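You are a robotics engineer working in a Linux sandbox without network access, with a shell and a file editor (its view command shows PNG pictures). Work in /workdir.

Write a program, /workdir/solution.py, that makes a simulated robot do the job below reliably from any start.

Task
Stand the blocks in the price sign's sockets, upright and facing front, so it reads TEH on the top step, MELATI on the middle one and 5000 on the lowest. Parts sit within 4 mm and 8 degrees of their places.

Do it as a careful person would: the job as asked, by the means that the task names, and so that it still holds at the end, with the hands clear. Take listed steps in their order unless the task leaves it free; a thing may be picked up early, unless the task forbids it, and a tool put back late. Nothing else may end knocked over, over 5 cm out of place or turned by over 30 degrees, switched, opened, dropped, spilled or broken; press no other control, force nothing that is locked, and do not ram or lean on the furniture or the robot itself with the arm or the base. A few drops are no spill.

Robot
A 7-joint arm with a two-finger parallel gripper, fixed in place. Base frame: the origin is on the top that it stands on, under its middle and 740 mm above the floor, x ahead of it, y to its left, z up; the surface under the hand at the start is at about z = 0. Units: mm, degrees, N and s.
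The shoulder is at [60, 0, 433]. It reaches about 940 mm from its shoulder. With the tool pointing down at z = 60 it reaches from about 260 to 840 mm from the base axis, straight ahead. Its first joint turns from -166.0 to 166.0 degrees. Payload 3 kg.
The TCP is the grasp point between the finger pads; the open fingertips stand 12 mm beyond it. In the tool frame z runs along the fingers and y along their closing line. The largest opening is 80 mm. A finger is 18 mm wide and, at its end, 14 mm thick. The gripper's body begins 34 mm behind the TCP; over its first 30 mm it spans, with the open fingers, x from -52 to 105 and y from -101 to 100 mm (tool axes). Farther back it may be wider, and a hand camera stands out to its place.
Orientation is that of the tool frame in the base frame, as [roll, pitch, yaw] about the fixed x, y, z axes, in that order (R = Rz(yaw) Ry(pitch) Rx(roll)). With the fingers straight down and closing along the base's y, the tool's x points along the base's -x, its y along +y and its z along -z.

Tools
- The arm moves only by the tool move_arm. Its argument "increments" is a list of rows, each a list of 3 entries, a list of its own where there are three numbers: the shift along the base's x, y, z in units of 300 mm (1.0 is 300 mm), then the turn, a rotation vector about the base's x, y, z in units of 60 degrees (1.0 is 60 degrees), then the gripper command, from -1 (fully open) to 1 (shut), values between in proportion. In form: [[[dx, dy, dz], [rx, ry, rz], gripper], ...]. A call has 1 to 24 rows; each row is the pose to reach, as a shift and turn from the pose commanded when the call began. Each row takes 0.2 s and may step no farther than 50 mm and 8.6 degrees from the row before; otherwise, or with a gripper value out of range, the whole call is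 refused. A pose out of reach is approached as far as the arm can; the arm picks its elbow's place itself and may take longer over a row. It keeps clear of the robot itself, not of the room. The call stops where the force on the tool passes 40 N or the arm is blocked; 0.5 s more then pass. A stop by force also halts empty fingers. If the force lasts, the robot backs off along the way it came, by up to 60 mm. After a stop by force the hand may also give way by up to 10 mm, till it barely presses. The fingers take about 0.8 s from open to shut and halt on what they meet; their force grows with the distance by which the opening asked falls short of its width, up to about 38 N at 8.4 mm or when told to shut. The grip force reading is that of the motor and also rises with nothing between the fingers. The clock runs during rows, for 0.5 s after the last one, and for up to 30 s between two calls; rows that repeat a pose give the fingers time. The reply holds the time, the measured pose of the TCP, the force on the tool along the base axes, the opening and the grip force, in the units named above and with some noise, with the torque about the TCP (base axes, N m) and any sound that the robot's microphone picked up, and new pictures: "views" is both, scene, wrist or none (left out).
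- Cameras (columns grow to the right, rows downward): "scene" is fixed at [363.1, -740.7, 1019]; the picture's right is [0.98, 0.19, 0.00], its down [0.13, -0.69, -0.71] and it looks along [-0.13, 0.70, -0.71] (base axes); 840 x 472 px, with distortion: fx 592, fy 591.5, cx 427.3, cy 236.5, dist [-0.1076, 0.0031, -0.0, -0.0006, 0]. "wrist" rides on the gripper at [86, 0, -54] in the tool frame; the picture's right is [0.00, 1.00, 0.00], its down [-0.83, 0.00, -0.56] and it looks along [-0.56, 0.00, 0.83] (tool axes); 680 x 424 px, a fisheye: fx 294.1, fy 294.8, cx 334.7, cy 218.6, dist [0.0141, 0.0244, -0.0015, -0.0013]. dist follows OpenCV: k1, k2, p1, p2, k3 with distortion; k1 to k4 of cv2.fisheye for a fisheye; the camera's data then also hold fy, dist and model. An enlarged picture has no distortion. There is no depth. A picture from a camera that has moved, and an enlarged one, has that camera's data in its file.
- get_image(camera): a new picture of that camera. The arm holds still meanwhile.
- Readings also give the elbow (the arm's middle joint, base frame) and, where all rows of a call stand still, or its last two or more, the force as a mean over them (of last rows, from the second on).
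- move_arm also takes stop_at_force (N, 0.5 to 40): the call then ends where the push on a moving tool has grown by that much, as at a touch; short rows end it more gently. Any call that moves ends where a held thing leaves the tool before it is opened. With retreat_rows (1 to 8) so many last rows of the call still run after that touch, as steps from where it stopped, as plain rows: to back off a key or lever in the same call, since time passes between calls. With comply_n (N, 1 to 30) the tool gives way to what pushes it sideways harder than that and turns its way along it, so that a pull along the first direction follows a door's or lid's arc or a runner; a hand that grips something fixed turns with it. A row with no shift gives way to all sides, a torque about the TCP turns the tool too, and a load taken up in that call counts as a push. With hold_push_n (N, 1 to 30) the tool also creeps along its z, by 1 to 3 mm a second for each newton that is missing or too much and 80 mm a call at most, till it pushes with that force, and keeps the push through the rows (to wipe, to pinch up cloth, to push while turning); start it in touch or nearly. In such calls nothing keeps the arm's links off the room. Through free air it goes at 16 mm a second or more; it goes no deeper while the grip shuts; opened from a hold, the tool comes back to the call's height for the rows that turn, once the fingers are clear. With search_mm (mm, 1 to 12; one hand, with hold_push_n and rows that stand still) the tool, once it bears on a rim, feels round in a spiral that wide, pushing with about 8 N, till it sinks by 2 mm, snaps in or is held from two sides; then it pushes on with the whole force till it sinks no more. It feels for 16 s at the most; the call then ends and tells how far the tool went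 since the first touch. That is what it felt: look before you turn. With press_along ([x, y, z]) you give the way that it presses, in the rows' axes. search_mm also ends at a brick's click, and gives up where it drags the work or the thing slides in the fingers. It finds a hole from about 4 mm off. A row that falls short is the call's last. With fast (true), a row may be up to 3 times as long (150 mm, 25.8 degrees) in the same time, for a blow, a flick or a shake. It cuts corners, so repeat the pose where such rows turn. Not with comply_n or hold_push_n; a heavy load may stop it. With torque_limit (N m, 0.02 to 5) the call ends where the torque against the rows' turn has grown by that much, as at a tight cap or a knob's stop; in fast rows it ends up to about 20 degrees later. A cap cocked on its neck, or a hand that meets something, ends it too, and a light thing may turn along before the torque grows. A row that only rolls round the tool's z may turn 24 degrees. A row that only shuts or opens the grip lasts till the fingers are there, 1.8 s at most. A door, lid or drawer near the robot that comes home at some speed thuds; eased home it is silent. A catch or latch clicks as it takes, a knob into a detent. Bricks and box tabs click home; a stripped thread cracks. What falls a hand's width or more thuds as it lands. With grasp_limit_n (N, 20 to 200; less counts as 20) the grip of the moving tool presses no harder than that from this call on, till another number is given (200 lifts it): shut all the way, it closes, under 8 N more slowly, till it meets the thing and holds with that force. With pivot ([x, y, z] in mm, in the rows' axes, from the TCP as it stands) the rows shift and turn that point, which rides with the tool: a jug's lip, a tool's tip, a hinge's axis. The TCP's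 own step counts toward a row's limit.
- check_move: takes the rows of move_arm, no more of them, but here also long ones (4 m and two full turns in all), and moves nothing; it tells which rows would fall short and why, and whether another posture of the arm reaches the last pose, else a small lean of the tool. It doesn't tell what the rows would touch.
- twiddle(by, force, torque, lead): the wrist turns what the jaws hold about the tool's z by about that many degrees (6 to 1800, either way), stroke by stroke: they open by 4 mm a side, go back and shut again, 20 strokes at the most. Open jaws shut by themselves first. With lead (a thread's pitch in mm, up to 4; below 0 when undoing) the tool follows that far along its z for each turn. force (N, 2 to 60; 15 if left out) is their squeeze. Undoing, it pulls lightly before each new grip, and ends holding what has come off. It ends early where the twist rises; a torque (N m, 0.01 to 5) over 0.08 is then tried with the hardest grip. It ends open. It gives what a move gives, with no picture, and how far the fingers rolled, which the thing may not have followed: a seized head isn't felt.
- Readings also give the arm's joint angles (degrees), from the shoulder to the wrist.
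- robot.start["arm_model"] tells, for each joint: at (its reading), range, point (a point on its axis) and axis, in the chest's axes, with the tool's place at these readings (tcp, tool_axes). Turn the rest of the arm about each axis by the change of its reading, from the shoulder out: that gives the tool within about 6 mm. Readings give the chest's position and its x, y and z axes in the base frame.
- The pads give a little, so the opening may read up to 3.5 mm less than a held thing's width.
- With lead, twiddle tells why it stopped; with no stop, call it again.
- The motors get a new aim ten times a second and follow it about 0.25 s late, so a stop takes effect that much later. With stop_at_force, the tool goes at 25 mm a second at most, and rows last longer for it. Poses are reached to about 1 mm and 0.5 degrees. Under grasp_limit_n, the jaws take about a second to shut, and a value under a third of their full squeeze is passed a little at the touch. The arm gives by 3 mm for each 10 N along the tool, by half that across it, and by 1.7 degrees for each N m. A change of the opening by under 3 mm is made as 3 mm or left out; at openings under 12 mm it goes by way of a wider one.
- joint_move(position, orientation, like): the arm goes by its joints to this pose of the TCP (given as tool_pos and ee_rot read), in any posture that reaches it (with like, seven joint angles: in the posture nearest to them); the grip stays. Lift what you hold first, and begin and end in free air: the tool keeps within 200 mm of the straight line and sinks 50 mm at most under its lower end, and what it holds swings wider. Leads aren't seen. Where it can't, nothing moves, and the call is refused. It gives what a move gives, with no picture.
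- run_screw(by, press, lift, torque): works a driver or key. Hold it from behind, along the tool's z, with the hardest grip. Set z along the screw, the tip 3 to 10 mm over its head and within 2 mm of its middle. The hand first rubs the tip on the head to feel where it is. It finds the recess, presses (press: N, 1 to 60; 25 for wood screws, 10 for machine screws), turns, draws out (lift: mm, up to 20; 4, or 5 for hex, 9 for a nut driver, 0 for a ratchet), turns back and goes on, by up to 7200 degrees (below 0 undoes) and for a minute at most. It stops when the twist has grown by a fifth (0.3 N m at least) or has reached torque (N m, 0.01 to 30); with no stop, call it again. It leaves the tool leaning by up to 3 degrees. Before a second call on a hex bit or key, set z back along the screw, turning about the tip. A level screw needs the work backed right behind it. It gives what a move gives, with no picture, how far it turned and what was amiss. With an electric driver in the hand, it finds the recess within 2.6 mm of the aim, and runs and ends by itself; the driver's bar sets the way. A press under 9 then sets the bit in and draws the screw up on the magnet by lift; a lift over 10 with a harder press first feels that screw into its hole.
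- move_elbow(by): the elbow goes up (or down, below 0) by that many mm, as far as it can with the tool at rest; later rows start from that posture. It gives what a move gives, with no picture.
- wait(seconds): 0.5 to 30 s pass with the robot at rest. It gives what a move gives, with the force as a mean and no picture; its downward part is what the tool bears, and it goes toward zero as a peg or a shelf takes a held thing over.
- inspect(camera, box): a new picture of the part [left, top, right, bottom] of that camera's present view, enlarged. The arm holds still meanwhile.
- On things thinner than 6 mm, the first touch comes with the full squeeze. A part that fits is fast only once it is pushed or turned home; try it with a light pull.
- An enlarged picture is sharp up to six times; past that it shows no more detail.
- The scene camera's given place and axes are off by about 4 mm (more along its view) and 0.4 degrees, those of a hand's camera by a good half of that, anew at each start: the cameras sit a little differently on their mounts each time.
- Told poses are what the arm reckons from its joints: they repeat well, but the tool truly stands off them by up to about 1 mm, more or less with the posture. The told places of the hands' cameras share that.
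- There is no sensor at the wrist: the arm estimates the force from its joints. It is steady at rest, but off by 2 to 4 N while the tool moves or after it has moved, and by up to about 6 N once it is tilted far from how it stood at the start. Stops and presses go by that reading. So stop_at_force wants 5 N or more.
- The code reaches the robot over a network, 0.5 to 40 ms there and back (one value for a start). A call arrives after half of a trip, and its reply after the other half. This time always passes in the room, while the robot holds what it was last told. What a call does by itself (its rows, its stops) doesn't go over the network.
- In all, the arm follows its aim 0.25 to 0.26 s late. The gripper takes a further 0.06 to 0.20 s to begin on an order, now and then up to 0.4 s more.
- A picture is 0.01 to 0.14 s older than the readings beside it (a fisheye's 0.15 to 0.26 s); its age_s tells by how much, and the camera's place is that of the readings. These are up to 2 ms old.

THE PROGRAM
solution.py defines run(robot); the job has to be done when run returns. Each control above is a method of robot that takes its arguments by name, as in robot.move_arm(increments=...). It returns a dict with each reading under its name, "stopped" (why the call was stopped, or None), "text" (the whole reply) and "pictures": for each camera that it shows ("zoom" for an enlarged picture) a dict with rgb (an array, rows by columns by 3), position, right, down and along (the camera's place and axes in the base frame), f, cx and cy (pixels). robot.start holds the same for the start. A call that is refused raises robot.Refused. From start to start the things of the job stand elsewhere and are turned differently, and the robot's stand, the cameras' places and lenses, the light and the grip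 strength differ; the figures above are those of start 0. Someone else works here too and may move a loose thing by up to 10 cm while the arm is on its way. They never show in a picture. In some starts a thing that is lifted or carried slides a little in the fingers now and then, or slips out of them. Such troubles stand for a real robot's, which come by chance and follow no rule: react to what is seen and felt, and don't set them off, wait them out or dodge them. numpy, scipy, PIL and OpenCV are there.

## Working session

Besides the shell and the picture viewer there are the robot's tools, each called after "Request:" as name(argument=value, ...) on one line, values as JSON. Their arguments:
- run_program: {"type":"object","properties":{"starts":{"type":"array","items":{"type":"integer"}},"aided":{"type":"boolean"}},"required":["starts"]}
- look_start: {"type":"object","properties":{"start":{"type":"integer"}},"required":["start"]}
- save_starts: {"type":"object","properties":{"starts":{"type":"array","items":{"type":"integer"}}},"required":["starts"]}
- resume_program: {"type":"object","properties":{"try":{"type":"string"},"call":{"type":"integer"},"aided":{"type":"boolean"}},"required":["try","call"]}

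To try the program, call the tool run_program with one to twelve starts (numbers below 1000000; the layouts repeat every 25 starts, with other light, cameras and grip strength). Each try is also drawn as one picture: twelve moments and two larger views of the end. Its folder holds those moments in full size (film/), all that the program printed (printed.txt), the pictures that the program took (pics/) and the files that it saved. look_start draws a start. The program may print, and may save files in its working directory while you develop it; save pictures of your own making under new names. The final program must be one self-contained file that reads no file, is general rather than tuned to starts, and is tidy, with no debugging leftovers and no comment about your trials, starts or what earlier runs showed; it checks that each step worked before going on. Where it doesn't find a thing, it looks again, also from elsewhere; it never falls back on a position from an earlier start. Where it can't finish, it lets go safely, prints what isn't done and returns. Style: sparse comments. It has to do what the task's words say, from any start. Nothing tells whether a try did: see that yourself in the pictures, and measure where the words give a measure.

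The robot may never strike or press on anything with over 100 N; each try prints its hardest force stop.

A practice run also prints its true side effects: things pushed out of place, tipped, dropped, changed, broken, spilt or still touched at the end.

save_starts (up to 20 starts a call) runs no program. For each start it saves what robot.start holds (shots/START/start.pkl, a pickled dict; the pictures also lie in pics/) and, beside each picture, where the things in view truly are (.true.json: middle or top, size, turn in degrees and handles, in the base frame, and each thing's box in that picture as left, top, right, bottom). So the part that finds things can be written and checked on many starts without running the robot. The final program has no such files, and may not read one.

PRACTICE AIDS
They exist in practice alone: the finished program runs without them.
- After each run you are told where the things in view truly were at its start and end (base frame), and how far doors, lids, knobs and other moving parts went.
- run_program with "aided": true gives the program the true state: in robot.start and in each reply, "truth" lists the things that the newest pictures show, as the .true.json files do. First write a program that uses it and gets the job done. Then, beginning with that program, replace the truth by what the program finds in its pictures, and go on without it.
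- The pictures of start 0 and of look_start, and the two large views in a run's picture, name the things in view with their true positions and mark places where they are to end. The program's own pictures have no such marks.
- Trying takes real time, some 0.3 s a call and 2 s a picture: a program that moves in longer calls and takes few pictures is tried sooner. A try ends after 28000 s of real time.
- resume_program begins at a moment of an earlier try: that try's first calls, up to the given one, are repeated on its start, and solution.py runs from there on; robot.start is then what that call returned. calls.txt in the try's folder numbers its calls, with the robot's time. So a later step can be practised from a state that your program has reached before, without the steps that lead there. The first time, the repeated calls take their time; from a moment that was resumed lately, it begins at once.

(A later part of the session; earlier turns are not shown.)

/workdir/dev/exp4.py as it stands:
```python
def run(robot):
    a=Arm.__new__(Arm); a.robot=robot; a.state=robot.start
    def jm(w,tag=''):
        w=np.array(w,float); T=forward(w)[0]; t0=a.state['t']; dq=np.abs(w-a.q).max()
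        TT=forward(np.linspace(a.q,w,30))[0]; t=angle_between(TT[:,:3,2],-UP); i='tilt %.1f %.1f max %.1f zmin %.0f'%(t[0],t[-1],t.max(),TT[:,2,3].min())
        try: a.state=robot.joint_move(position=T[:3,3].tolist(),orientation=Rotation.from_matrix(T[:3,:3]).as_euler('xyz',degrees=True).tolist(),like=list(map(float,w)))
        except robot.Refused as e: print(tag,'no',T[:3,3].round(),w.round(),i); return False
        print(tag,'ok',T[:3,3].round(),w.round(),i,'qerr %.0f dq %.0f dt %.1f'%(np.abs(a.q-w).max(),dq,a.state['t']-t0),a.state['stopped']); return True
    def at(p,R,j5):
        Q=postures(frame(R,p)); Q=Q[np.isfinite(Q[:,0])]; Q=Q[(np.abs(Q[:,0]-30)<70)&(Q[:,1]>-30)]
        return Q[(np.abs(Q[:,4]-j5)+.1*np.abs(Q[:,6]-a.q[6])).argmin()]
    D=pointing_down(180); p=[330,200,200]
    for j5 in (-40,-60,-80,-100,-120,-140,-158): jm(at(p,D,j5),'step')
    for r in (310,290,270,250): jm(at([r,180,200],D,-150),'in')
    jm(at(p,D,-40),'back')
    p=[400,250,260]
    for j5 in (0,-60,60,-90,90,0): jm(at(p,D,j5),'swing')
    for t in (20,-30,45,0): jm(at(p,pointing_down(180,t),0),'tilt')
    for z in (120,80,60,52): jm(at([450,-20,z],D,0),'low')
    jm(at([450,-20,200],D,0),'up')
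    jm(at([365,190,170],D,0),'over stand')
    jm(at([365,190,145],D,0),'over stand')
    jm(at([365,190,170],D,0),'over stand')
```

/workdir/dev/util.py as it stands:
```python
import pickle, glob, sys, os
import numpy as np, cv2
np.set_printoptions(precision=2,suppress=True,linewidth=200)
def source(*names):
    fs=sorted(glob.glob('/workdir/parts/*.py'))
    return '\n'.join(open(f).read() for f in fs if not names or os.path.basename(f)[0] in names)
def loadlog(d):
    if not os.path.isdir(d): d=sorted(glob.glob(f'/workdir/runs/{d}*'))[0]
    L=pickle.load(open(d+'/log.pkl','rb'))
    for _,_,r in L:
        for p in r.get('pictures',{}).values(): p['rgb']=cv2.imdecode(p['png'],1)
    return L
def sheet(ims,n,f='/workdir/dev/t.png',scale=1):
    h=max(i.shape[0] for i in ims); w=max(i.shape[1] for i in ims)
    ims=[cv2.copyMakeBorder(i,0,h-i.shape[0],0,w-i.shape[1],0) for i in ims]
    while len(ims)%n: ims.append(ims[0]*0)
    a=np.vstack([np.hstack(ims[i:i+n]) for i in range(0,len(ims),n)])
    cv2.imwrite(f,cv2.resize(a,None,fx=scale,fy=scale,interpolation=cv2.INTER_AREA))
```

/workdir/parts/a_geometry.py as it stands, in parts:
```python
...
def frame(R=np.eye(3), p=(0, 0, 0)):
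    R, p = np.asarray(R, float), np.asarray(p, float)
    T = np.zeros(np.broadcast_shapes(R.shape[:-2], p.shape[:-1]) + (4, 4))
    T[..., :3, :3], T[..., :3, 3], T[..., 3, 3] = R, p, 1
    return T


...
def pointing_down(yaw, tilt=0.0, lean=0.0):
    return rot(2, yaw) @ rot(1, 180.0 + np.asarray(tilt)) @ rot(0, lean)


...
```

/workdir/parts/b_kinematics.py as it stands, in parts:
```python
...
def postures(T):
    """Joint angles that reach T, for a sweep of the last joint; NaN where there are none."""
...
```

```bash
cd /workdir; python3 - <<'E'
s=open('dev/exp4.py').read()
s=s[:s.index("    D=pointing_down")]+'''    D=pointing_down(180); p=[257,171,135]
    for j5 in (-84,-100,-116,-137,-159,-116,-84): jm(at(p,D,j5),'step')
    jm(at([400,150,230],D,0),'out')
    def fam(p,R):
        Q=postures(frame(R,p)); Q=Q[np.isfinite(Q[:,0])]; Q=Q[(Q[:,1]>0)&(Q[:,0]<75)&(Q[:,0]>-80)&(np.abs(Q[:,4])<100)]; return Q[np.argsort(Q[:,4])]
    Q=fam([460,100,230],pointing_down(90)); mid=Q[np.abs(Q[:,4]).argmin()]
    jm(mid,'mid')
    for j5 in (-40,-55,-70,-85): jm(Q[np.abs(Q[:,4]-j5).argmin()],'swing'); jm(mid,'mid')
    p=[400,250,260]; jm(at(p,D,0))
    for t in (20,-30,0): jm(at(p,pointing_down(180,t),0),'tilt')
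    jm(at([450,-20,200],D,0),'up')
    for z in (80,60,50): jm(at([450,-20,z],D,0),'low')
    jm(at([450,-20,200],D,0),'up')
    for z in (170,150,140): jm(at([365,190,z],D,0),'over stand')
'''
open('dev/exp4.py','w').write(s)
E
cat parts/a_geometry.py parts/b_kinematics.py dev/exparm.py dev/exp4.py dev/log.py > solution.py; python3 - <<'E'
import sys; sys.path.insert(0,'dev')
from util import *
exec(source('a','b')+open('dev/exparm.py').read()+open('dev/exp4.py').read())
class R:
    Refused=KeyError; start={'t':0,'joint angles':[51.2,4.4,-9.1,160.6,-36.6,8.5,-12.2]}
    def joint_move(s,like,**k): return {'t':0,'joint angles':like,'stopped':None}
run(R())
E
```

```text
step ok [257. 171. 135.] [  6.  12.  15. 168. -82.   3. -78.] tilt 10.0 0.0 max 10.0 zmin 135 qerr 0 dq 66 dt 0.0 None
step ok [257. 171. 135.] [ 79.  25. -53. 161. -99. -20. -51.] tilt 0.0 0.0 max 3.2 zmin 119 qerr 0 dq 73 dt 0.0 None
step ok [257. 171. 135.] [  65.   21.  -39.  157. -115.  -14.  -36.] tilt 0.0 0.0 max 0.7 zmin 134 qerr 0 dq 16 dt 0.0 None
step ok [257. 171. 135.] [  55.   20.  -26.  152. -136.  -13.  -12.] tilt 0.0 0.0 max 0.4 zmin 135 qerr 0 dq 24 dt 0.0 None
step ok [257. 171. 135.] [  47.   20.  -13.  149. -159.  -12.   15.] tilt 0.0 0.0 max 0.3 zmin 135 qerr 0 dq 27 dt 0.0 None
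step ok [257. 171. 135.] [  65.   21.  -39.  157. -115.  -14.  -36.] tilt 0.0 0.0 max 1.5 zmin 134 qerr 0 dq 51 dt 0.0 None
step ok [257. 171. 135.] [  6.  12.  15. 168. -82.   3. -78.] tilt 0.0 0.0 max 2.2 zmin 127 qerr 0 dq 59 dt 0.0 None
out ok [400. 150. 230.] [  25.   -5.   -1.  161.   -0.   24. -156.] tilt 0.0 0.0 max 8.5 zmin 135 qerr 0 dq 81 dt 0.0 None
mid ok [460. 100. 230.] [-39.   1.  53. 154.  -1.  25. -75.] tilt 0.0 0.0 max 1.4 zmin 227 qerr 0 dq 81 dt 0.0 None
swing ok [460. 100. 230.] [-77.  20.  84. 152. -39.  32. -48.] tilt 0.0 0.0 max 4.1 zmin 210 qerr 0 dq 38 dt 0.0 None
mid ok [460. 100. 230.] [-39.   1.  53. 154.  -1.  25. -75.] tilt 0.0 0.0 max 4.1 zmin 210 qerr 0 dq 38 dt 0.0 None
swing ok [460. 100. 230.] [-78.  31.  85. 150. -53.  40. -39.] tilt 0.0 0.0 max 7.4 zmin 199 qerr 0 dq 51 dt 0.0 None
mid ok [460. 100. 230.] [-39.   1.  53. 154.  -1.  25. -75.] tilt 0.0 0.0 max 7.4 zmin 199 qerr 0 dq 51 dt 0.0 None
swing ok [460. 100. 230.] [-80.  49.  86. 148. -68.  54. -30.] tilt 0.0 0.0 max 13.9 zmin 183 qerr 0 dq 67 dt 0.0 None
mid ok [460. 100. 230.] [-39.   1.  53. 154.  -1.  25. -75.] tilt 0.0 0.0 max 13.9 zmin 183 qerr 0 dq 67 dt 0.0 None
swing ok [460. 100. 230.] [-80.  49.  86. 148. -68.  54. -30.] tilt 0.0 0.0 max 13.9 zmin 183 qerr 0 dq 67 dt 0.0 None
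mid ok [460. 100. 230.] [-39.   1.  53. 154.  -1.  25. -75.] tilt 0.0 0.0 max 13.9 zmin 183 qerr 0 dq 67 dt 0.0 None
 ok [400. 250. 260.] [  32.   -3.    4.  152.    0.   31. -144.] tilt 0.0 0.0 max 0.8 zmin 230 qerr 0 dq 71 dt 0.0 None
tilt ok [400. 250. 260.] [ -29.  -14.   71.  162.   -2.    8. -135.] tilt 0.0 20.0 max 20.0 zmin 260 qerr 0 dq 67 dt 0.0 None
tilt ok [400. 250. 260.] [ -30.   18.   61.  134.    0.   63. -147.] tilt 20.0 30.0 max 30.0 zmin 251 qerr 0 dq 55 dt 0.0 None
tilt ok [400. 250. 260.] [  32.   -3.    4.  152.    0.   31. -144.] tilt 30.0 0.0 max 30.0 zmin 228 qerr 0 dq 62 dt 0.0 None
up ok [450. -20. 200.] [  -2.    3.   -1.  158.    0.   19. -183.] tilt 0.0 0.0 max 0.1 zmin 200 qerr 0 dq 39 dt 0.0 None
low ok [450. -20.  80.] [  -3.   28.    0.  152.    0.   -0. -183.] tilt 0.0 0.0 max 0.1 zmin 80 qerr 0 dq 25 dt 0.0 None
low ok [450. -20.  60.] [  -3.   33.    0.  150.    0.   -3. -183.] tilt 0.0 0.0 max 0.0 zmin 60 qerr 0 dq 4 dt 0.0 None
low ok [450. -20.  50.] [  -3.   35.    0.  149.    0.   -4. -183.] tilt 0.0 0.0 max 0.0 zmin 50 qerr 0 dq 2 dt 0.0 None
up ok [450. -20. 200.] [  -2.    3.   -1.  158.    0.   19. -183.] tilt 0.0 0.0 max 0.1 zmin 50 qerr 0 dq 31 dt 0.0 None
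over stand ok [365. 190. 170.] [  29.    6.    3.  163.   -2.   11. -147.] tilt 0.0 0.0 max 0.1 zmin 170 qerr 0 dq 36 dt 0.0 None
over stand ok [365. 190. 150.] [  31.   11.    1.  162.   -1.    7. -147.] tilt 0.0 0.0 max 0.0 zmin 150 qerr 0 dq 5 dt 0.0 None
over stand ok [365. 190. 140.] [  31.   13.    1.  161.   -1.    5. -147.] tilt 0.0 0.0 max 0.0 zmin 140 qerr 0 dq 2 dt 0.0 None
```

```bash
cd /workdir && ls -la . parts dev runs && cat parts/a_geometry.py && cat parts/b_kinematics.py
```

```text
.:
total 52
drwxr-xr-x  8 agent agent  4096 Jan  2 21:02 .
drwxr-xr-x 22 root  root   4096 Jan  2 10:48 ..
drwxr-xr-x  2 agent agent  4096 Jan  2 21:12 dev
drwxr-xr-x  2 agent agent  4096 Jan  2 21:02 parts
drwxr-xr-x  2 agent agent  4096 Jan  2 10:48 pics
drwxr-xr-x  8 agent agent  4096 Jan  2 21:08 runs
drwxr-xr-x 30 agent agent  4096 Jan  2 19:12 shots
-rw-r--r--  1 agent agent 17107 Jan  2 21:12 solution.py
drwxr-xr-x  3 agent agent  4096 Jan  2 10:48 start0

dev:
total 17000
drwxr-xr-x 2 agent agent    4096 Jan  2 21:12 .
drwxr-xr-x 8 agent agent    4096 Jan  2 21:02 ..
-rw-r--r-- 1 agent agent     997 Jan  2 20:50 cam.py
-rw-r--r-- 1 agent agent    6781 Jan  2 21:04 exp3.py
-rw-r--r-- 1 agent agent    1735 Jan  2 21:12 exp4.py
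-rw-r--r-- 1 agent agent    1842 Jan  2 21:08 exparm.py
-rw-r--r-- 1 agent agent    1790 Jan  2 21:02 feas.py
-rw-r--r-- 1 agent agent    1814 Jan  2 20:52 kin.py
-rw-r--r-- 1 agent agent   61284 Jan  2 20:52 layouts.pkl
-rw-r--r-- 1 agent agent    1202 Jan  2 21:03 log.py
-rw-r--r-- 1 agent agent    1247 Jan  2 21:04 mktruth.py
-rw-r--r-- 1 agent agent 2841657 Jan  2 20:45 sc0.png
-rw-r--r-- 1 agent agent 2979436 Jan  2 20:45 sc18.png
-rw-r--r-- 1 agent agent 2844223 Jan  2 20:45 sc9.png
-rw-r--r-- 1 agent agent    1397 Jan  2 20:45 sheet.py
-rw-r--r-- 1 agent agent 3281015 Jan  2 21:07 t.png
-rw-r--r-- 1 agent agent    5001 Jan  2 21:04 truth.py
-rw-r--r-- 1 agent agent     919 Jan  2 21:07 util.py
-rw-r--r-- 1 agent agent 2692925 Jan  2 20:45 wr0.png
-rw-r--r-- 1 agent agent 2632702 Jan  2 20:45 wr12.png

parts:
total 24
drwxr-xr-x 2 agent agent 4096 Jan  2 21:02 .
drwxr-xr-x 8 agent agent 4096 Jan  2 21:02 ..
-rw-r--r-- 1 agent agent 4365 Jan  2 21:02 a_geometry.py
-rw-r--r-- 1 agent agent 7963 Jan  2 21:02 b_kinematics.py

runs:
total 32
drwxr-xr-x 8 agent agent 4096 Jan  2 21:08 .
drwxr-xr-x 8 agent agent 4096 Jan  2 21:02 ..
drwxr-xr-x 3 agent agent 4096 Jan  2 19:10 002_start1
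drwxr-xr-x 4 agent agent 4096 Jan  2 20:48 004_start0
drwxr-xr-x 4 agent agent 4096 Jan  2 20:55 005_start24
drwxr-xr-x 4 agent agent 4096 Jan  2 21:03 006_start0
drwxr-xr-x 4 agent agent 4096 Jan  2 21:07 007_start0
drwxr-xr-x 3 agent agent 4096 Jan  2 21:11 008_start0
"""Sets the letter and number blocks into the sockets of the stepped price sign."""
import itertools

import cv2
import numpy as np
from scipy.optimize import linear_sum_assignment
from scipy.sparse.csgraph import dijkstra
from scipy.spatial.transform import Rotation

# Frames of blocks and stand: x in reading direction, y to the back, z up. Units: mm, degrees.
ROWS = ("5000", "MELATI", "TEH")  # lowest step first: the palm overhangs the steps above
BLOCK = np.array([15.0, 8.0, 27.0])  # half sizes
SOCKET = np.array([15.7, 8.7])
SOCKET_DEPTH = 12.0
SOCKET_PITCH = 38.0
STEP_LENGTH, STEP_DEPTH, STEP_RISE = 250.0, 50.0, 30.0
TRAY_FLOOR, TRAY_RIM = 4.0, 13.0
SOCKETS = [(glyph, row, np.array([(i - (len(word) - 1) / 2) * SOCKET_PITCH,
                                  STEP_DEPTH * row - 58.0, STEP_RISE * (row + 1)]))
           for row, word in enumerate(ROWS) for i, glyph in enumerate(word)]
UP = np.array([0.0, 0.0, 1.0])
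CORNERS = np.array(list(itertools.product((-1.0, 1.0), repeat=3)))


class Trouble(Exception):
    """A step didn't work; look again and try anew."""


# ---------------------------------------------------------------- geometry

def rot(axis, degrees):
    angle = np.radians(np.asarray(degrees, float))
    i, j = (axis + 1) % 3, (axis + 2) % 3
    R = np.zeros(angle.shape + (3, 3))
    R[..., axis, axis] = 1
    R[..., i, i] = R[..., j, j] = np.cos(angle)
    R[..., j, i] = np.sin(angle)
    R[..., i, j] = -np.sin(angle)
    return R


def frame(R=np.eye(3), p=(0, 0, 0)):
    R, p = np.asarray(R, float), np.asarray(p, float)
    T = np.zeros(np.broadcast_shapes(R.shape[:-2], p.shape[:-1]) + (4, 4))
    T[..., :3, :3], T[..., :3, 3], T[..., 3, 3] = R, p, 1
    return T


def inv(T):
    return np.linalg.inv(T)


def apply(T, points):
    return points @ np.swapaxes(T[..., :3, :3], -1, -2) + T[..., None, :3, 3]


def unit(v):
    return v / np.maximum(np.linalg.norm(v, axis=-1, keepdims=True), 1e-9)


def shifted(T, by):
    return frame(T[..., :3, :3], T[..., :3, 3] + by)


def nudged(T, change):
    """T shifted by change[:3] and turned about its own origin by the rotation vector change[3:]."""
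    turn = Rotation.from_rotvec(change[..., 3:], degrees=True).as_matrix()
    return frame(turn @ T[..., :3, :3], T[..., :3, 3] + change[..., :3])


def difference(A, B):
    """The change that nudges B to A."""
    turn = Rotation.from_matrix(A[:3, :3] @ B[:3, :3].T).as_rotvec(degrees=True)
    return np.r_[A[:3, 3] - B[:3, 3], turn]


def distance(A, B):
    return np.linalg.norm(A[..., :3, 3] - B[..., :3, 3], axis=-1)


def angle_between(a, b):
    return np.degrees(np.arccos(np.clip((unit(a) * unit(b)).sum(-1), -1, 1)))


def heading(v):
    return np.degrees(np.arctan2(v[1], v[0]))


def pointing_down(yaw, tilt=0.0, lean=0.0):
    return rot(2, yaw) @ rot(1, 180.0 + np.asarray(tilt)) @ rot(0, lean)


def box(low, high, T=np.eye(4)):
    low, high = np.array(low, float), np.array(high, float)
    return T @ frame(p=(low + high) / 2), np.abs(high - low) / 2


def stack(boxes):
    return (np.array([T for T, _ in boxes]).reshape(-1, 4, 4),
            np.array([half for _, half in boxes]).reshape(-1, 3))


def point_gap(points, T, half):
    local = np.einsum("...ij,...i->...j", T[..., :3, :3], points - T[..., :3, 3])
    over = np.abs(local) - half
    return np.linalg.norm(np.maximum(over, 0), axis=-1) + np.minimum(over.max(-1), 0)


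def box_gap(TA, half_a, TB, half_b):
    """Gap between pairs of boxes along their best separating axis."""
    A, B = TA[:, :3, :3].transpose(0, 2, 1), TB[:, :3, :3].transpose(0, 2, 1)
    axes = np.concatenate([A, B, np.cross(A[:, :, None], B[:, None]).reshape(-1, 9, 3)], 1)
    length = np.linalg.norm(axes, axis=-1)
    gap = (np.abs(axes @ (TA[:, :3, 3] - TB[:, :3, 3])[..., None])
           - np.abs(axes @ TA[:, :3, :3]) @ half_a[..., None]
           - np.abs(axes @ TB[:, :3, :3]) @ half_b[..., None])[..., 0]
    return np.where(length > 0.05, gap / np.maximum(length, 0.05), -np.inf).max(1)


def stand_boxes(T):
    return [box([-STEP_LENGTH / 2, STEP_DEPTH * (row - 1.5), 0],
                [STEP_LENGTH / 2, STEP_DEPTH * (row - 0.5), STEP_RISE * (row + 1)], T) for row in range(3)]


def seat(stand, socket):
    """Pose of a block that stands in this socket."""
    return stand @ frame(p=SOCKETS[socket][2] + (BLOCK[2] - SOCKET_DEPTH) * UP)


# ---------------------------------------------------------------- the robot's body

SHOULDER = np.array([60.0, 0.0, 433.0])
UPPER_ARM = np.array([82.5, 0.0, 316.0])
FOREARM = np.array([-82.5, 0.0, 384.0])
WRIST_TO_TCP = np.array([-88.0, 0.0, 207.0])
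JOINT_RANGE = np.array([[-160, 160], [-95, 95], [-160, 160], [35, 171], [-160, 160], [-29, 125], [-204, 114]])
PLATE = box([-204, -136, 0], [144, 216, 100])
POLE = box([-210, 130, 100], [-126, 214, 1500])
TABLE = box([-2000, -2000, -100], [2000, 2000, 0])
BODY_RADII = np.array([75, 62, 60, 60, 60, 60, 60, 60])
ARM_RADII = np.array([62, 62, 62, 60, 50, 35, 35, 50, 50, 48, 45])
OPEN = 80.0


def hand_boxes(opening):
    boxes = []
    for side in (1, -1):
        inner = side * opening / 2
        boxes += [box([-9, inner, -12], [9, inner + side * 14, 12]),
                  box([-11, inner + side * 2, -34], [11, inner + side * 27, -12])]
    return boxes + [box([-23, -101, -60], [23, 101, -34]), box([-32, -103, -112], [32, 103, -60]),
                    box([-52, -17, -82], [-28, 17, -45]), box([30, -7, -100], [90, 7, -68]),
                    box([-12, -13, -23], [12, 13, 0], frame(rot(1, -34), [86, 0, -54])),
                    box([-55, -104, -150], [55, 104, -112])]


def forward(q):
    """Tool pose, and the centres of balls that cover the trunk and the outer arm."""
    R1 = rot(2, q[..., 0])
    R3 = R1 @ rot(1, q[..., 1]) @ rot(2, q[..., 2])
    R5 = R3 @ rot(1, q[..., 3]) @ rot(2, q[..., 4])
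    R6 = R5 @ rot(1, q[..., 5])
    elbow = SHOULDER + R3 @ UPPER_ARM
    wrist = elbow + R3 @ rot(1, q[..., 3]) @ FOREARM
    body = np.stack([SHOULDER + R @ np.array(v, float) for R, v in (
        (R1, [0, 0, -290]), (R1, [0, 0, -215]), (R1, [0, 0, -140]), (R1, [0, -40, -70]),
        (R1, [0, -65, 0]), (R1, [0, 65, 0]), (R3, [0, 0, 100]), (R3, [0, 0, 190]))], -2)
    arm = np.stack([origin + R @ np.array(v, float) for origin, R, v in (
        (elbow, R3, [0, 55, 0]), (elbow, R3, [0, -55, 0]), (wrist, R5, [0, 0, -300]), (wrist, R5, [0, 0, -220]),
        (wrist, R5, [0, 45, -160]), (wrist, R5, [0, 80, -110]), (wrist, R5, [0, 90, -60]), (wrist, R5, [0, 75, 0]),
        (wrist, R5, [0, 0, 0]), (wrist, R6, [-88, 0, -35]), (wrist, R6, [-88, 0, 40]))], -2)
    return frame(R6 @ rot(2, q[..., 6]), wrist + R6 @ WRIST_TO_TCP), body, arm


def postures(T):
    """Joint angles that reach T, for a sweep of the last joint; NaN where there are none."""
    q7 = np.arange(JOINT_RANGE[6, 0], JOINT_RANGE[6, 1], 3.0)
    R6 = T[:3, :3] @ rot(2, -q7)
    reach = T[:3, 3] - R6 @ WRIST_TO_TCP - SHOULDER
    reach6 = np.einsum("nij,ni->nj", R6, reach)
    a, b = np.linalg.norm(UPPER_ARM), np.linalg.norm(FOREARM)
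    straight = angle_between(UPPER_ARM, FOREARM)
    with np.errstate(invalid="ignore"):
        q4 = straight + np.degrees(np.arccos(((reach ** 2).sum(1) - a * a - b * b) / (2 * a * b)))
        reach4 = rot(1, -q4) @ UPPER_ARM + FOREARM
        spread = np.arccos(reach4[:, 2] / np.hypot(reach6[:, 0], reach6[:, 2]))
    found = []
    for wrist, shoulder in itertools.product((1, -1), repeat=2):
        q6 = (np.degrees(wrist * spread - np.arctan2(reach6[:, 0], reach6[:, 2])) + 180) % 360 - 180
        reach5 = np.einsum("nij,nj->ni", rot(1, q6), reach6)
        q5 = (heading(reach4.T) - heading(reach5.T) + 180) % 360 - 180
        R3 = shoulder * R6 @ rot(1, -q6) @ rot(2, -q5) @ rot(1, -q4)
        q2 = shoulder * np.degrees(np.arccos(np.clip(shoulder * R3[:, 2, 2], -1, 1)))
        found.append(np.c_[heading(R3[:, :2, 2].T), q2, heading([-R3[:, 2, 0], R3[:, 2, 1]]), q4, q5, q6, q7])
    q = np.vstack(found)
    q[~((q >= JOINT_RANGE[:, 0]) & (q <= JOINT_RANGE[:, 1])).all(1)] = np.nan
    return q


def awkwardness(q):
    room = np.minimum(q - JOINT_RANGE[:, 0], JOINT_RANGE[:, 1] - q)
    return (3 * np.maximum(10 - room, 0).sum(-1) + 0.3 * np.abs(q[..., 2]) + 0.3 * np.abs(q[..., 4])
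            + np.maximum(-q[..., 1] - 20, 0))


class Space:
    """Obstacles as boxes, and ways among them for the hand with what it holds."""

    FAR = 30.0

    def __init__(self, obstacles, opening, held=None):
        self.obstacles = stack(obstacles)
        self.hand = stack(hand_boxes(opening) + ([] if held is None else [(held, BLOCK)]))

    def hand_gap(self, T):
        parts, halves = T[:, None] @ self.hand[0], self.hand[1]
        rough = point_gap(parts[:, :, None, :3, 3], *self.obstacles) - np.linalg.norm(halves, axis=1)[:, None]
        i, j, k = np.nonzero(rough < self.FAR)
        gap = np.full(len(T), self.FAR)
        np.minimum.at(gap, i, box_gap(parts[i, j], halves[j], self.obstacles[0][k], self.obstacles[1][k]))
        return gap

    def arm_gap(self, q):
        T, body, arm = forward(q)
        room = point_gap(arm[:, :, None], *self.obstacles).min(2) - ARM_RADII - 10
        hand = point_gap(body[:, :, None], (T[:, None] @ self.hand[0])[:, None], self.hand[1]).min(2) - BODY_RADII
        own = np.linalg.norm(body[:, :, None] - arm[:, None, 4:], axis=-1) - BODY_RADII[:, None] - ARM_RADII[4:]
        return np.minimum.reduce([room.min(1), hand.min(1), own.min((1, 2)), arm[:, 0, 2] - 380])

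    def posture(self, poses, near):
        """Cost and joint angles at the first pose from which the arm also reaches the others."""
        q = np.array([postures(T) for T in poses])
        q = q[:, np.abs(q - q[0]).max((0, 2)) < 45]
        if q.size == 0:
            return np.inf, None
        gap = self.arm_gap(q.reshape(-1, 7)).reshape(q.shape[:2]).min(0)
        cost = awkwardness(q).max(0) + 2 * np.maximum(25 - gap, 0) + 0.25 * np.linalg.norm(q[0] - near, axis=1)
        cost[gap < 3] = np.inf
        return cost.min(), q[0, cost.argmin()]

    def hop_is_clear(self, a, b):
        q = np.linspace(a, b, int(np.abs(b - a).max() / 2.5) + 3)
        T = forward(q)[0]
        p = T[:, :3, 3]
        astray = np.linalg.norm(p - np.linspace(p[0], p[-1], len(p)), axis=1).max()
        if astray > 150 or p[:, 2].min() < min(p[0, 2], p[-1, 2]) - 35:
            return False
        if angle_between(T[:, :3, 2], -UP).max() > angle_between(T[[0, -1], :3, 2], -UP).max() + 25:
            return False
        gap = np.minimum(self.hand_gap(T), self.arm_gap(q))
        need = np.minimum(gap[0] - 4 + 0.1 * distance(T, T[0]), gap[-1] - 4 + 0.1 * distance(T, T[-1]))
        return bool((gap >= np.minimum(need, 18)).all())

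    def route(self, a, b):
        """Postures to go through from a to b, found lazily in a graph of raised postures."""
        if self.hop_is_clear(a, b):
            return [b]
        nodes = [a, b]
        for share, rise, out in itertools.product((0, 0.25, 0.5, 0.75, 1), (25, 70, 150), (0, 0.25, 0.6)):
            q = a + share * (b - a)
            T = forward(q)[0]
            radial = (T[:3, 3] - SHOULDER) * [1, 1, 0]
            level = np.interp(share, [0, 1], forward(np.array([a, b]))[0][:, 2, 3])
            T = shifted(T, (level + rise - T[2, 3]) * UP + out * (430 * unit(radial) - radial))
            options = postures(T)
            options = options[np.isfinite(options[:, 0])]
            if len(options) and self.hand_gap(T[None])[0] > 12:
                cost = np.linalg.norm(options - q, axis=1) + 5 * np.maximum(20 - self.arm_gap(options), 0)
                nodes.append(options[cost.argmin()])
        nodes = np.array(nodes)
        length = np.linalg.norm(nodes[:, None] - nodes, axis=-1) + 20
        checked = set()
        while True:
            way = [1]
            before = dijkstra(length, indices=0, return_predecessors=True)[1]
            while way[0] > 0:
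                way.insert(0, before[way[0]])
            if way[0] < 0:
                return None
            for i, j in zip(way, way[1:]):
                if (i, j) not in checked and not self.hop_is_clear(nodes[i], nodes[j]):
                    length[i, j] = 0
                    break
                checked.add((i, j))
            else:
                return list(nodes[way[1:]])
```

```bash
cd /workdir && cat dev/exparm.py dev/exp4.py dev/log.py dev/util.py dev/cam.py dev/truth.py
```

```text
np.set_printoptions(precision=2,suppress=True,linewidth=200)
class Arm:
    def __init__(s, robot):
        s.robot=robot; s.state=robot.start; s.opening=OPEN
        c=robot.start['pictures']['wrist']
        s.mount=inv(s.pose)@frame(np.array([c['right'],c['down'],c['along']]).T,c['position'])
    @property
    def pose(s): return frame(Rotation.from_euler('xyz',s.state['ee_rot'],degrees=True).as_matrix(),s.state['tool_pos'])
    @property
    def q(s): return np.array(s.state['joint angles'])
    def line(s,T,step=20,rest=1,**kw):
        d=difference(T,s.pose); n=int(max(1,np.ceil(np.linalg.norm(d[:3])/step),np.ceil(np.linalg.norm(d[3:])/8)))
        rows=[[list(d[:3]*f/300),list(d[3:]*f/60),1-s.opening/40] for f in list(np.arange(1,n+1)/n)+[1]*rest]
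        s.state=s.robot.move_arm(increments=rows,**kw); return difference(s.pose,T)
    def grip(s,o,**kw):
        s.opening=o; s.state=s.robot.move_arm(increments=[[[0,0,0],[0,0,0],1-o/40]],**kw)
    def travel(s,space,q):
        way=space.route(s.q,q)
        if way is None: print('NO ROUTE'); raise Trouble
        for w in way:
            T=forward(w)[0]; t0=s.state['t']; dq=np.abs(w-s.q).max()
            s.state=s.robot.joint_move(position=T[:3,3].tolist(),orientation=Rotation.from_matrix(T[:3,:3]).as_euler('xyz',degrees=True).tolist(),like=w.tolist())
            print('  hop dq %.0f dt %.1f'%(dq,s.state['t']-t0),'err',difference(s.pose,T),'qerr %.1f'%np.abs(s.q-w).max(),w.round())
            if s.state['stopped']: raise Trouble
    def snap(s,tag,box=None):
        r=s.robot.get_image(camera='wrist') if box is None else s.robot.inspect(camera='wrist',box=box)
        r['tag']=tag; r['state']={k:v for k,v in s.state.items() if k!='pictures'}
        return r
def grasp(side,tilt,depth,dx=0): return frame(pointing_down(90-90*side,tilt),[dx,0,27-depth])
def run(robot):
    a=Arm.__new__(Arm); a.robot=robot; a.state=robot.start
    def jm(w,tag=''):
        w=np.array(w,float); T=forward(w)[0]; t0=a.state['t']; dq=np.abs(w-a.q).max()
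        TT=forward(np.linspace(a.q,w,30))[0]; t=angle_between(TT[:,:3,2],-UP); i='tilt %.1f %.1f max %.1f zmin %.0f'%(t[0],t[-1],t.max(),TT[:,2,3].min())
        try: a.state=robot.joint_move(position=T[:3,3].tolist(),orientation=Rotation.from_matrix(T[:3,:3]).as_euler('xyz',degrees=True).tolist(),like=list(map(float,w)))
        except robot.Refused as e: print(tag,'no',T[:3,3].round(),w.round(),i); return False
        print(tag,'ok',T[:3,3].round(),w.round(),i,'qerr %.0f dq %.0f dt %.1f'%(np.abs(a.q-w).max(),dq,a.state['t']-t0),a.state['stopped']); return True
    def at(p,R,j5):
        Q=postures(frame(R,p)); Q=Q[np.isfinite(Q[:,0])]; Q=Q[(np.abs(Q[:,0]-30)<70)&(Q[:,1]>-30)]
        return Q[(np.abs(Q[:,4]-j5)+.1*np.abs(Q[:,6]-a.q[6])).argmin()]
    D=pointing_down(180); p=[257,171,135]
    for j5 in (-84,-100,-116,-137,-159,-116,-84): jm(at(p,D,j5),'step')
    jm(at([400,150,230],D,0),'out')
    def fam(p,R):
        Q=postures(frame(R,p)); Q=Q[np.isfinite(Q[:,0])]; Q=Q[(Q[:,1]>0)&(Q[:,0]<75)&(Q[:,0]>-80)&(np.abs(Q[:,4])<100)]; return Q[np.argsort(Q[:,4])]
    Q=fam([460,100,230],pointing_down(90)); mid=Q[np.abs(Q[:,4]).argmin()]
    jm(mid,'mid')
    for j5 in (-40,-55,-70,-85): jm(Q[np.abs(Q[:,4]-j5).argmin()],'swing'); jm(mid,'mid')
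    p=[400,250,260]; jm(at(p,D,0))
    for t in (20,-30,0): jm(at(p,pointing_down(180,t),0),'tilt')
    jm(at([450,-20,200],D,0),'up')
    for z in (80,60,50): jm(at([450,-20,z],D,0),'low')
    jm(at([450,-20,200],D,0),'up')
    for z in (170,150,140): jm(at([365,190,z],D,0),'over stand')

# ---- development only: records every call
import pickle as _pk, time as _tm
class _Log:
    def __init__(s, robot):
        s._r = robot; s.start = robot.start; s.Refused = robot.Refused; s.calls = [('start', {}, robot.start)]; s.n = 0
    def __getattr__(s, name):
        f = getattr(s._r, name)
        def call(**kw):
            s.n += 1
            try:
                r = f(**kw)
            except s.Refused as e:
                print('   REFUSED', name, e); raise
            s.calls.append((name, kw, r))
            if r.get('stopped') or 'sound' in r['text']:
                print('   [%d] %s t=%s STOPPED: %s' % (s.n, name, r.get('t'), r.get('stopped')), [l for l in r['text'].split('\n') if 'sound' in l])
            return r
        return call
_run = run
def run(robot):
    global LOG
    LOG = _Log(robot); t0 = _tm.time(); c0 = _tm.process_time()
    try:
        _run(LOG)
    finally:
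        print('real %.0f s, cpu %.0f s' % (_tm.time() - t0, _tm.process_time() - c0))
        for _, _, r in LOG.calls:
            for p in r.get('pictures', {}).values():
                p['png'] = cv2.imencode('.png', p.pop('rgb'))[1]
        _pk.dump(LOG.calls, open('log.pkl', 'wb'))
import pickle, glob, sys, os
import numpy as np, cv2
np.set_printoptions(precision=2,suppress=True,linewidth=200)
def source(*names):
    fs=sorted(glob.glob('/workdir/parts/*.py'))
    return '\n'.join(open(f).read() for f in fs if not names or os.path.basename(f)[0] in names)
def loadlog(d):
    if not os.path.isdir(d): d=sorted(glob.glob(f'/workdir/runs/{d}*'))[0]
    L=pickle.load(open(d+'/log.pkl','rb'))
    for _,_,r in L:
        for p in r.get('pictures',{}).values(): p['rgb']=cv2.imdecode(p['png'],1)
    return L
def sheet(ims,n,f='/workdir/dev/t.png',scale=1):
    h=max(i.shape[0] for i in ims); w=max(i.shape[1] for i in ims)
    ims=[cv2.copyMakeBorder(i,0,h-i.shape[0],0,w-i.shape[1],0) for i in ims]
    while len(ims)%n: ims.append(ims[0]*0)
    a=np.vstack([np.hstack(ims[i:i+n]) for i in range(0,len(ims),n)])
    cv2.imwrite(f,cv2.resize(a,None,fx=scale,fy=scale,interpolation=cv2.INTER_AREA))
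import numpy as np, cv2, json
class Cam:
    def __init__(s,p):
        s.p=np.array(p['position'],float); R=np.array([p['right'],p['down'],p['along']],float)
        u,_,v=np.linalg.svd(R); s.R=u@v
        s.K=np.array([[p['f'],0,p['cx']],[0,p.get('fy',p['f']),p['cy']],[0,0,1.]]); s.model=p.get('model'); s.d=np.array(p.get('dist',[0]*5),float)
    def proj(s,X):
        c=(np.asarray(X,float).reshape(-1,3)-s.p)@s.R.T
        if s.model=='fisheye': return cv2.fisheye.projectPoints(c[None],np.zeros(3),np.zeros(3),s.K,s.d)[0][0]
        return cv2.projectPoints(c,np.zeros(3),np.zeros(3),s.K,s.d)[0][:,0]
    def ray(s,uv):
        uv=np.asarray(uv,float).reshape(-1,1,2)
        n=(cv2.fisheye.undistortPoints(uv,s.K,s.d) if s.model=='fisheye' else cv2.undistortPoints(uv,s.K,s.d))[:,0]
        return np.c_[n,np.ones(len(n))]@s.R
    def onz(s,uv,z):
        r=s.ray(uv); return s.p+r*((z-s.p[2])/r[:,2])[:,None]
def load(f):
    return cv2.imread(f+'.png'), Cam(json.load(open(f+'.json')))
TRUTH={0: {'stepped sign stand': {'centre': [315.0, 190.0], 'yaw': -90.0}, 'teal letter tray': {'centre': [288.31, 477.77], 'yaw': -94.25}, 'blue letter tray': {'centre': [294.56, -105.01], 'yaw': -87.4}}, 1: {'stepped sign stand': {'centre': [324.0, 286.0], 'yaw': -89.0}, 'teal letter tray': {'centre': [289.03, 572.03], 'yaw': -88.89}, 'blue letter tray': {'centre': [295.5, 17.49], 'yaw': -88.01}}, 2: {'stepped sign stand': {'centre': [487.0, 58.0], 'yaw': -135.0}, 'blue letter tray': {'centre': [284.49, -139.82], 'yaw': -133.52}, 'teal letter tray': {'centre': [671.19, 257.66], 'yaw': -141.83}}, 3: {'stepped sign stand': {'centre': [279.0, 281.0], 'yaw': -86.0}, 'teal letter tray': {'centre': [309.6, 577.88], 'yaw': -96.3}, 'blue letter tray': {'centre': [308.5, 4.98], 'yaw': -86.03}}, 4: {'stepped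 sign stand': {'centre': [470.0, 63.0], 'yaw': -136.0}, 'blue letter tray': {'centre': [284.12, -142.49], 'yaw': -130.56}, 'teal letter tray': {'centre': [678.75, 264.32], 'yaw': -130.37}}, 5: {'stepped sign stand': {'centre': [497.0, 60.0], 'yaw': -129.0}, 'blue letter tray': {'centre': [287.49, -128.75], 'yaw': -128.28}, 'teal letter tray': {'centre': [695.14, 291.5], 'yaw': -146.54}}, 6: {'stepped sign stand': {'centre': [309.0, 200.0], 'yaw': -85.0}, 'teal letter tray': {'centre': [332.04, 501.55], 'yaw': -86.9}, 'blue letter tray': {'centre': [300.95, -104.36], 'yaw': -85.73}}, 7: {'stepped sign stand': {'centre': [284.0, 384.0], 'yaw': -84.0}, 'teal letter tray': {'centre': [304.21, 707.0], 'yaw': -98.22}, 'blue letter tray': {'centre': [292.06, 105.27], 'yaw': -83.42}}, 8: {'stepped sign stand': {'centre': [322.0, 288.0], 'yaw': -97.0}, 'teal letter tray': {'centre': [310.15, 583.24], 'yaw': -69.88}, 'blue letter tray': {'centre': [298.98, -8.51], 'yaw': -86.92}}, 9: {'stepped sign stand': {'centre': [571.0, 116.0], 'yaw': 126.0}, 'blue letter tray': {'centre': [342.49, -5.99], 'yaw': -122.22}, 'teal letter tray': {'centre': [708.02, 344.95], 'yaw': -153.76}}, 10: {'stepped sign stand': {'centre': [497.0, 59.0], 'yaw': -133.0}, 'blue letter tray': {'centre': [277.22, -144.97], 'yaw': -128.79}, 'teal letter tray': {'centre': [714.93, 276.52], 'yaw': -149.0}}, 11: {'stepped sign stand': {'centre': [533.0, 94.0], 'yaw': -131.0}, 'blue letter tray': {'centre': [307.97, -107.0], 'yaw': -139.06}, 'teal letter tray': {'centre': [739.33, 322.68], 'yaw': -150.87}}, 12: {'stepped sign stand': {'centre': [544.0, 73.0], 'yaw': -150.0}, 'blue letter tray': {'centre': [323.5, -90.5], 'yaw': -134.99}, 'teal letter tray': {'centre': [724.05, 313.01], 'yaw': -133.44}}, 13: {'stepped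 sign stand': {'centre': [305.0, 282.0], 'yaw': -88.0}, 'teal letter tray': {'centre': [295.01, 584.03], 'yaw': -90.28}, 'blue letter tray': {'centre': [291.23, 9.12], 'yaw': -84.42}}, 14: {'stepped sign stand': {'centre': [302.0, 187.0], 'yaw': -95.0}, 'teal letter tray': {'centre': [302.71, 493.5], 'yaw': -100.8}, 'blue letter tray': {'centre': [297.93, -101.18], 'yaw': -86.62}}, 15: {'stepped sign stand': {'centre': [257.0, 289.0], 'yaw': -92.0}, 'teal letter tray': {'centre': [292.15, 599.85], 'yaw': -99.24}, 'blue letter tray': {'centre': [292.5, 15.0], 'yaw': -90.0}}, 16: {'stepped sign stand': {'centre': [499.0, 53.0], 'yaw': -135.0}, 'blue letter tray': {'centre': [289.99, -145.69], 'yaw': -130.85}, 'teal letter tray': {'centre': [708.1, 275.52], 'yaw': -147.8}}, 17: {'stepped sign stand': {'centre': [302.0, 294.0], 'yaw': -83.0}, 'teal letter tray': {'centre': [293.49, 604.51], 'yaw': -89.4}, 'blue letter tray': {'centre': [297.27, 13.5], 'yaw': -89.64}}, 18: {'stepped sign stand': {'centre': [255.0, 381.0], 'yaw': -86.0}, 'teal letter tray': {'centre': [290.29, 672.62], 'yaw': -96.45}, 'blue letter tray': {'centre': [295.3, 109.49], 'yaw': -87.85}}, 19: {'stepped sign stand': {'centre': [280.0, 393.0], 'yaw': -98.0}, 'teal letter tray': {'centre': [309.2, 705.49], 'yaw': -95.48}, 'blue letter tray': {'centre': [295.94, 116.66], 'yaw': -87.65}}, 20: {'stepped sign stand': {'centre': [391.0, 30.0], 'yaw': -137.0}, 'blue letter tray': {'centre': [216.94, -184.48], 'yaw': -130.46}, 'teal letter tray': {'centre': [636.14, 209.5], 'yaw': -142.96}}, 21: {'stepped sign stand': {'centre': [396.0, -299.0], 'yaw': -175.0}, 'blue letter tray': {'centre': [102.45, -289.79], 'yaw': -160.59}, 'teal letter tray': {'centre': [707.02, -305.91], 'yaw': 177.24}}, 22: {'stepped sign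 stand': {'centre': [492.0, 73.0], 'yaw': -133.0}, 'blue letter tray': {'centre': [296.37, -138.65], 'yaw': -120.23}, 'teal letter tray': {'centre': [713.62, 270.51], 'yaw': -118.32}}, 23: {'stepped sign stand': {'centre': [306.0, -98.0], 'yaw': -91.0}, 'teal letter tray': {'centre': [316.5, 206.02], 'yaw': -87.41}, 'blue letter tray': {'centre': [290.87, -396.9], 'yaw': -83.3}}, 24: {'stepped sign stand': {'centre': [446.0, -319.0], 'yaw': 179.0}, 'blue letter tray': {'centre': [174.6, -289.77], 'yaw': 173.46}, 'teal letter tray': {'centre': [727.5, -285.39], 'yaw': -177.89}}}
```

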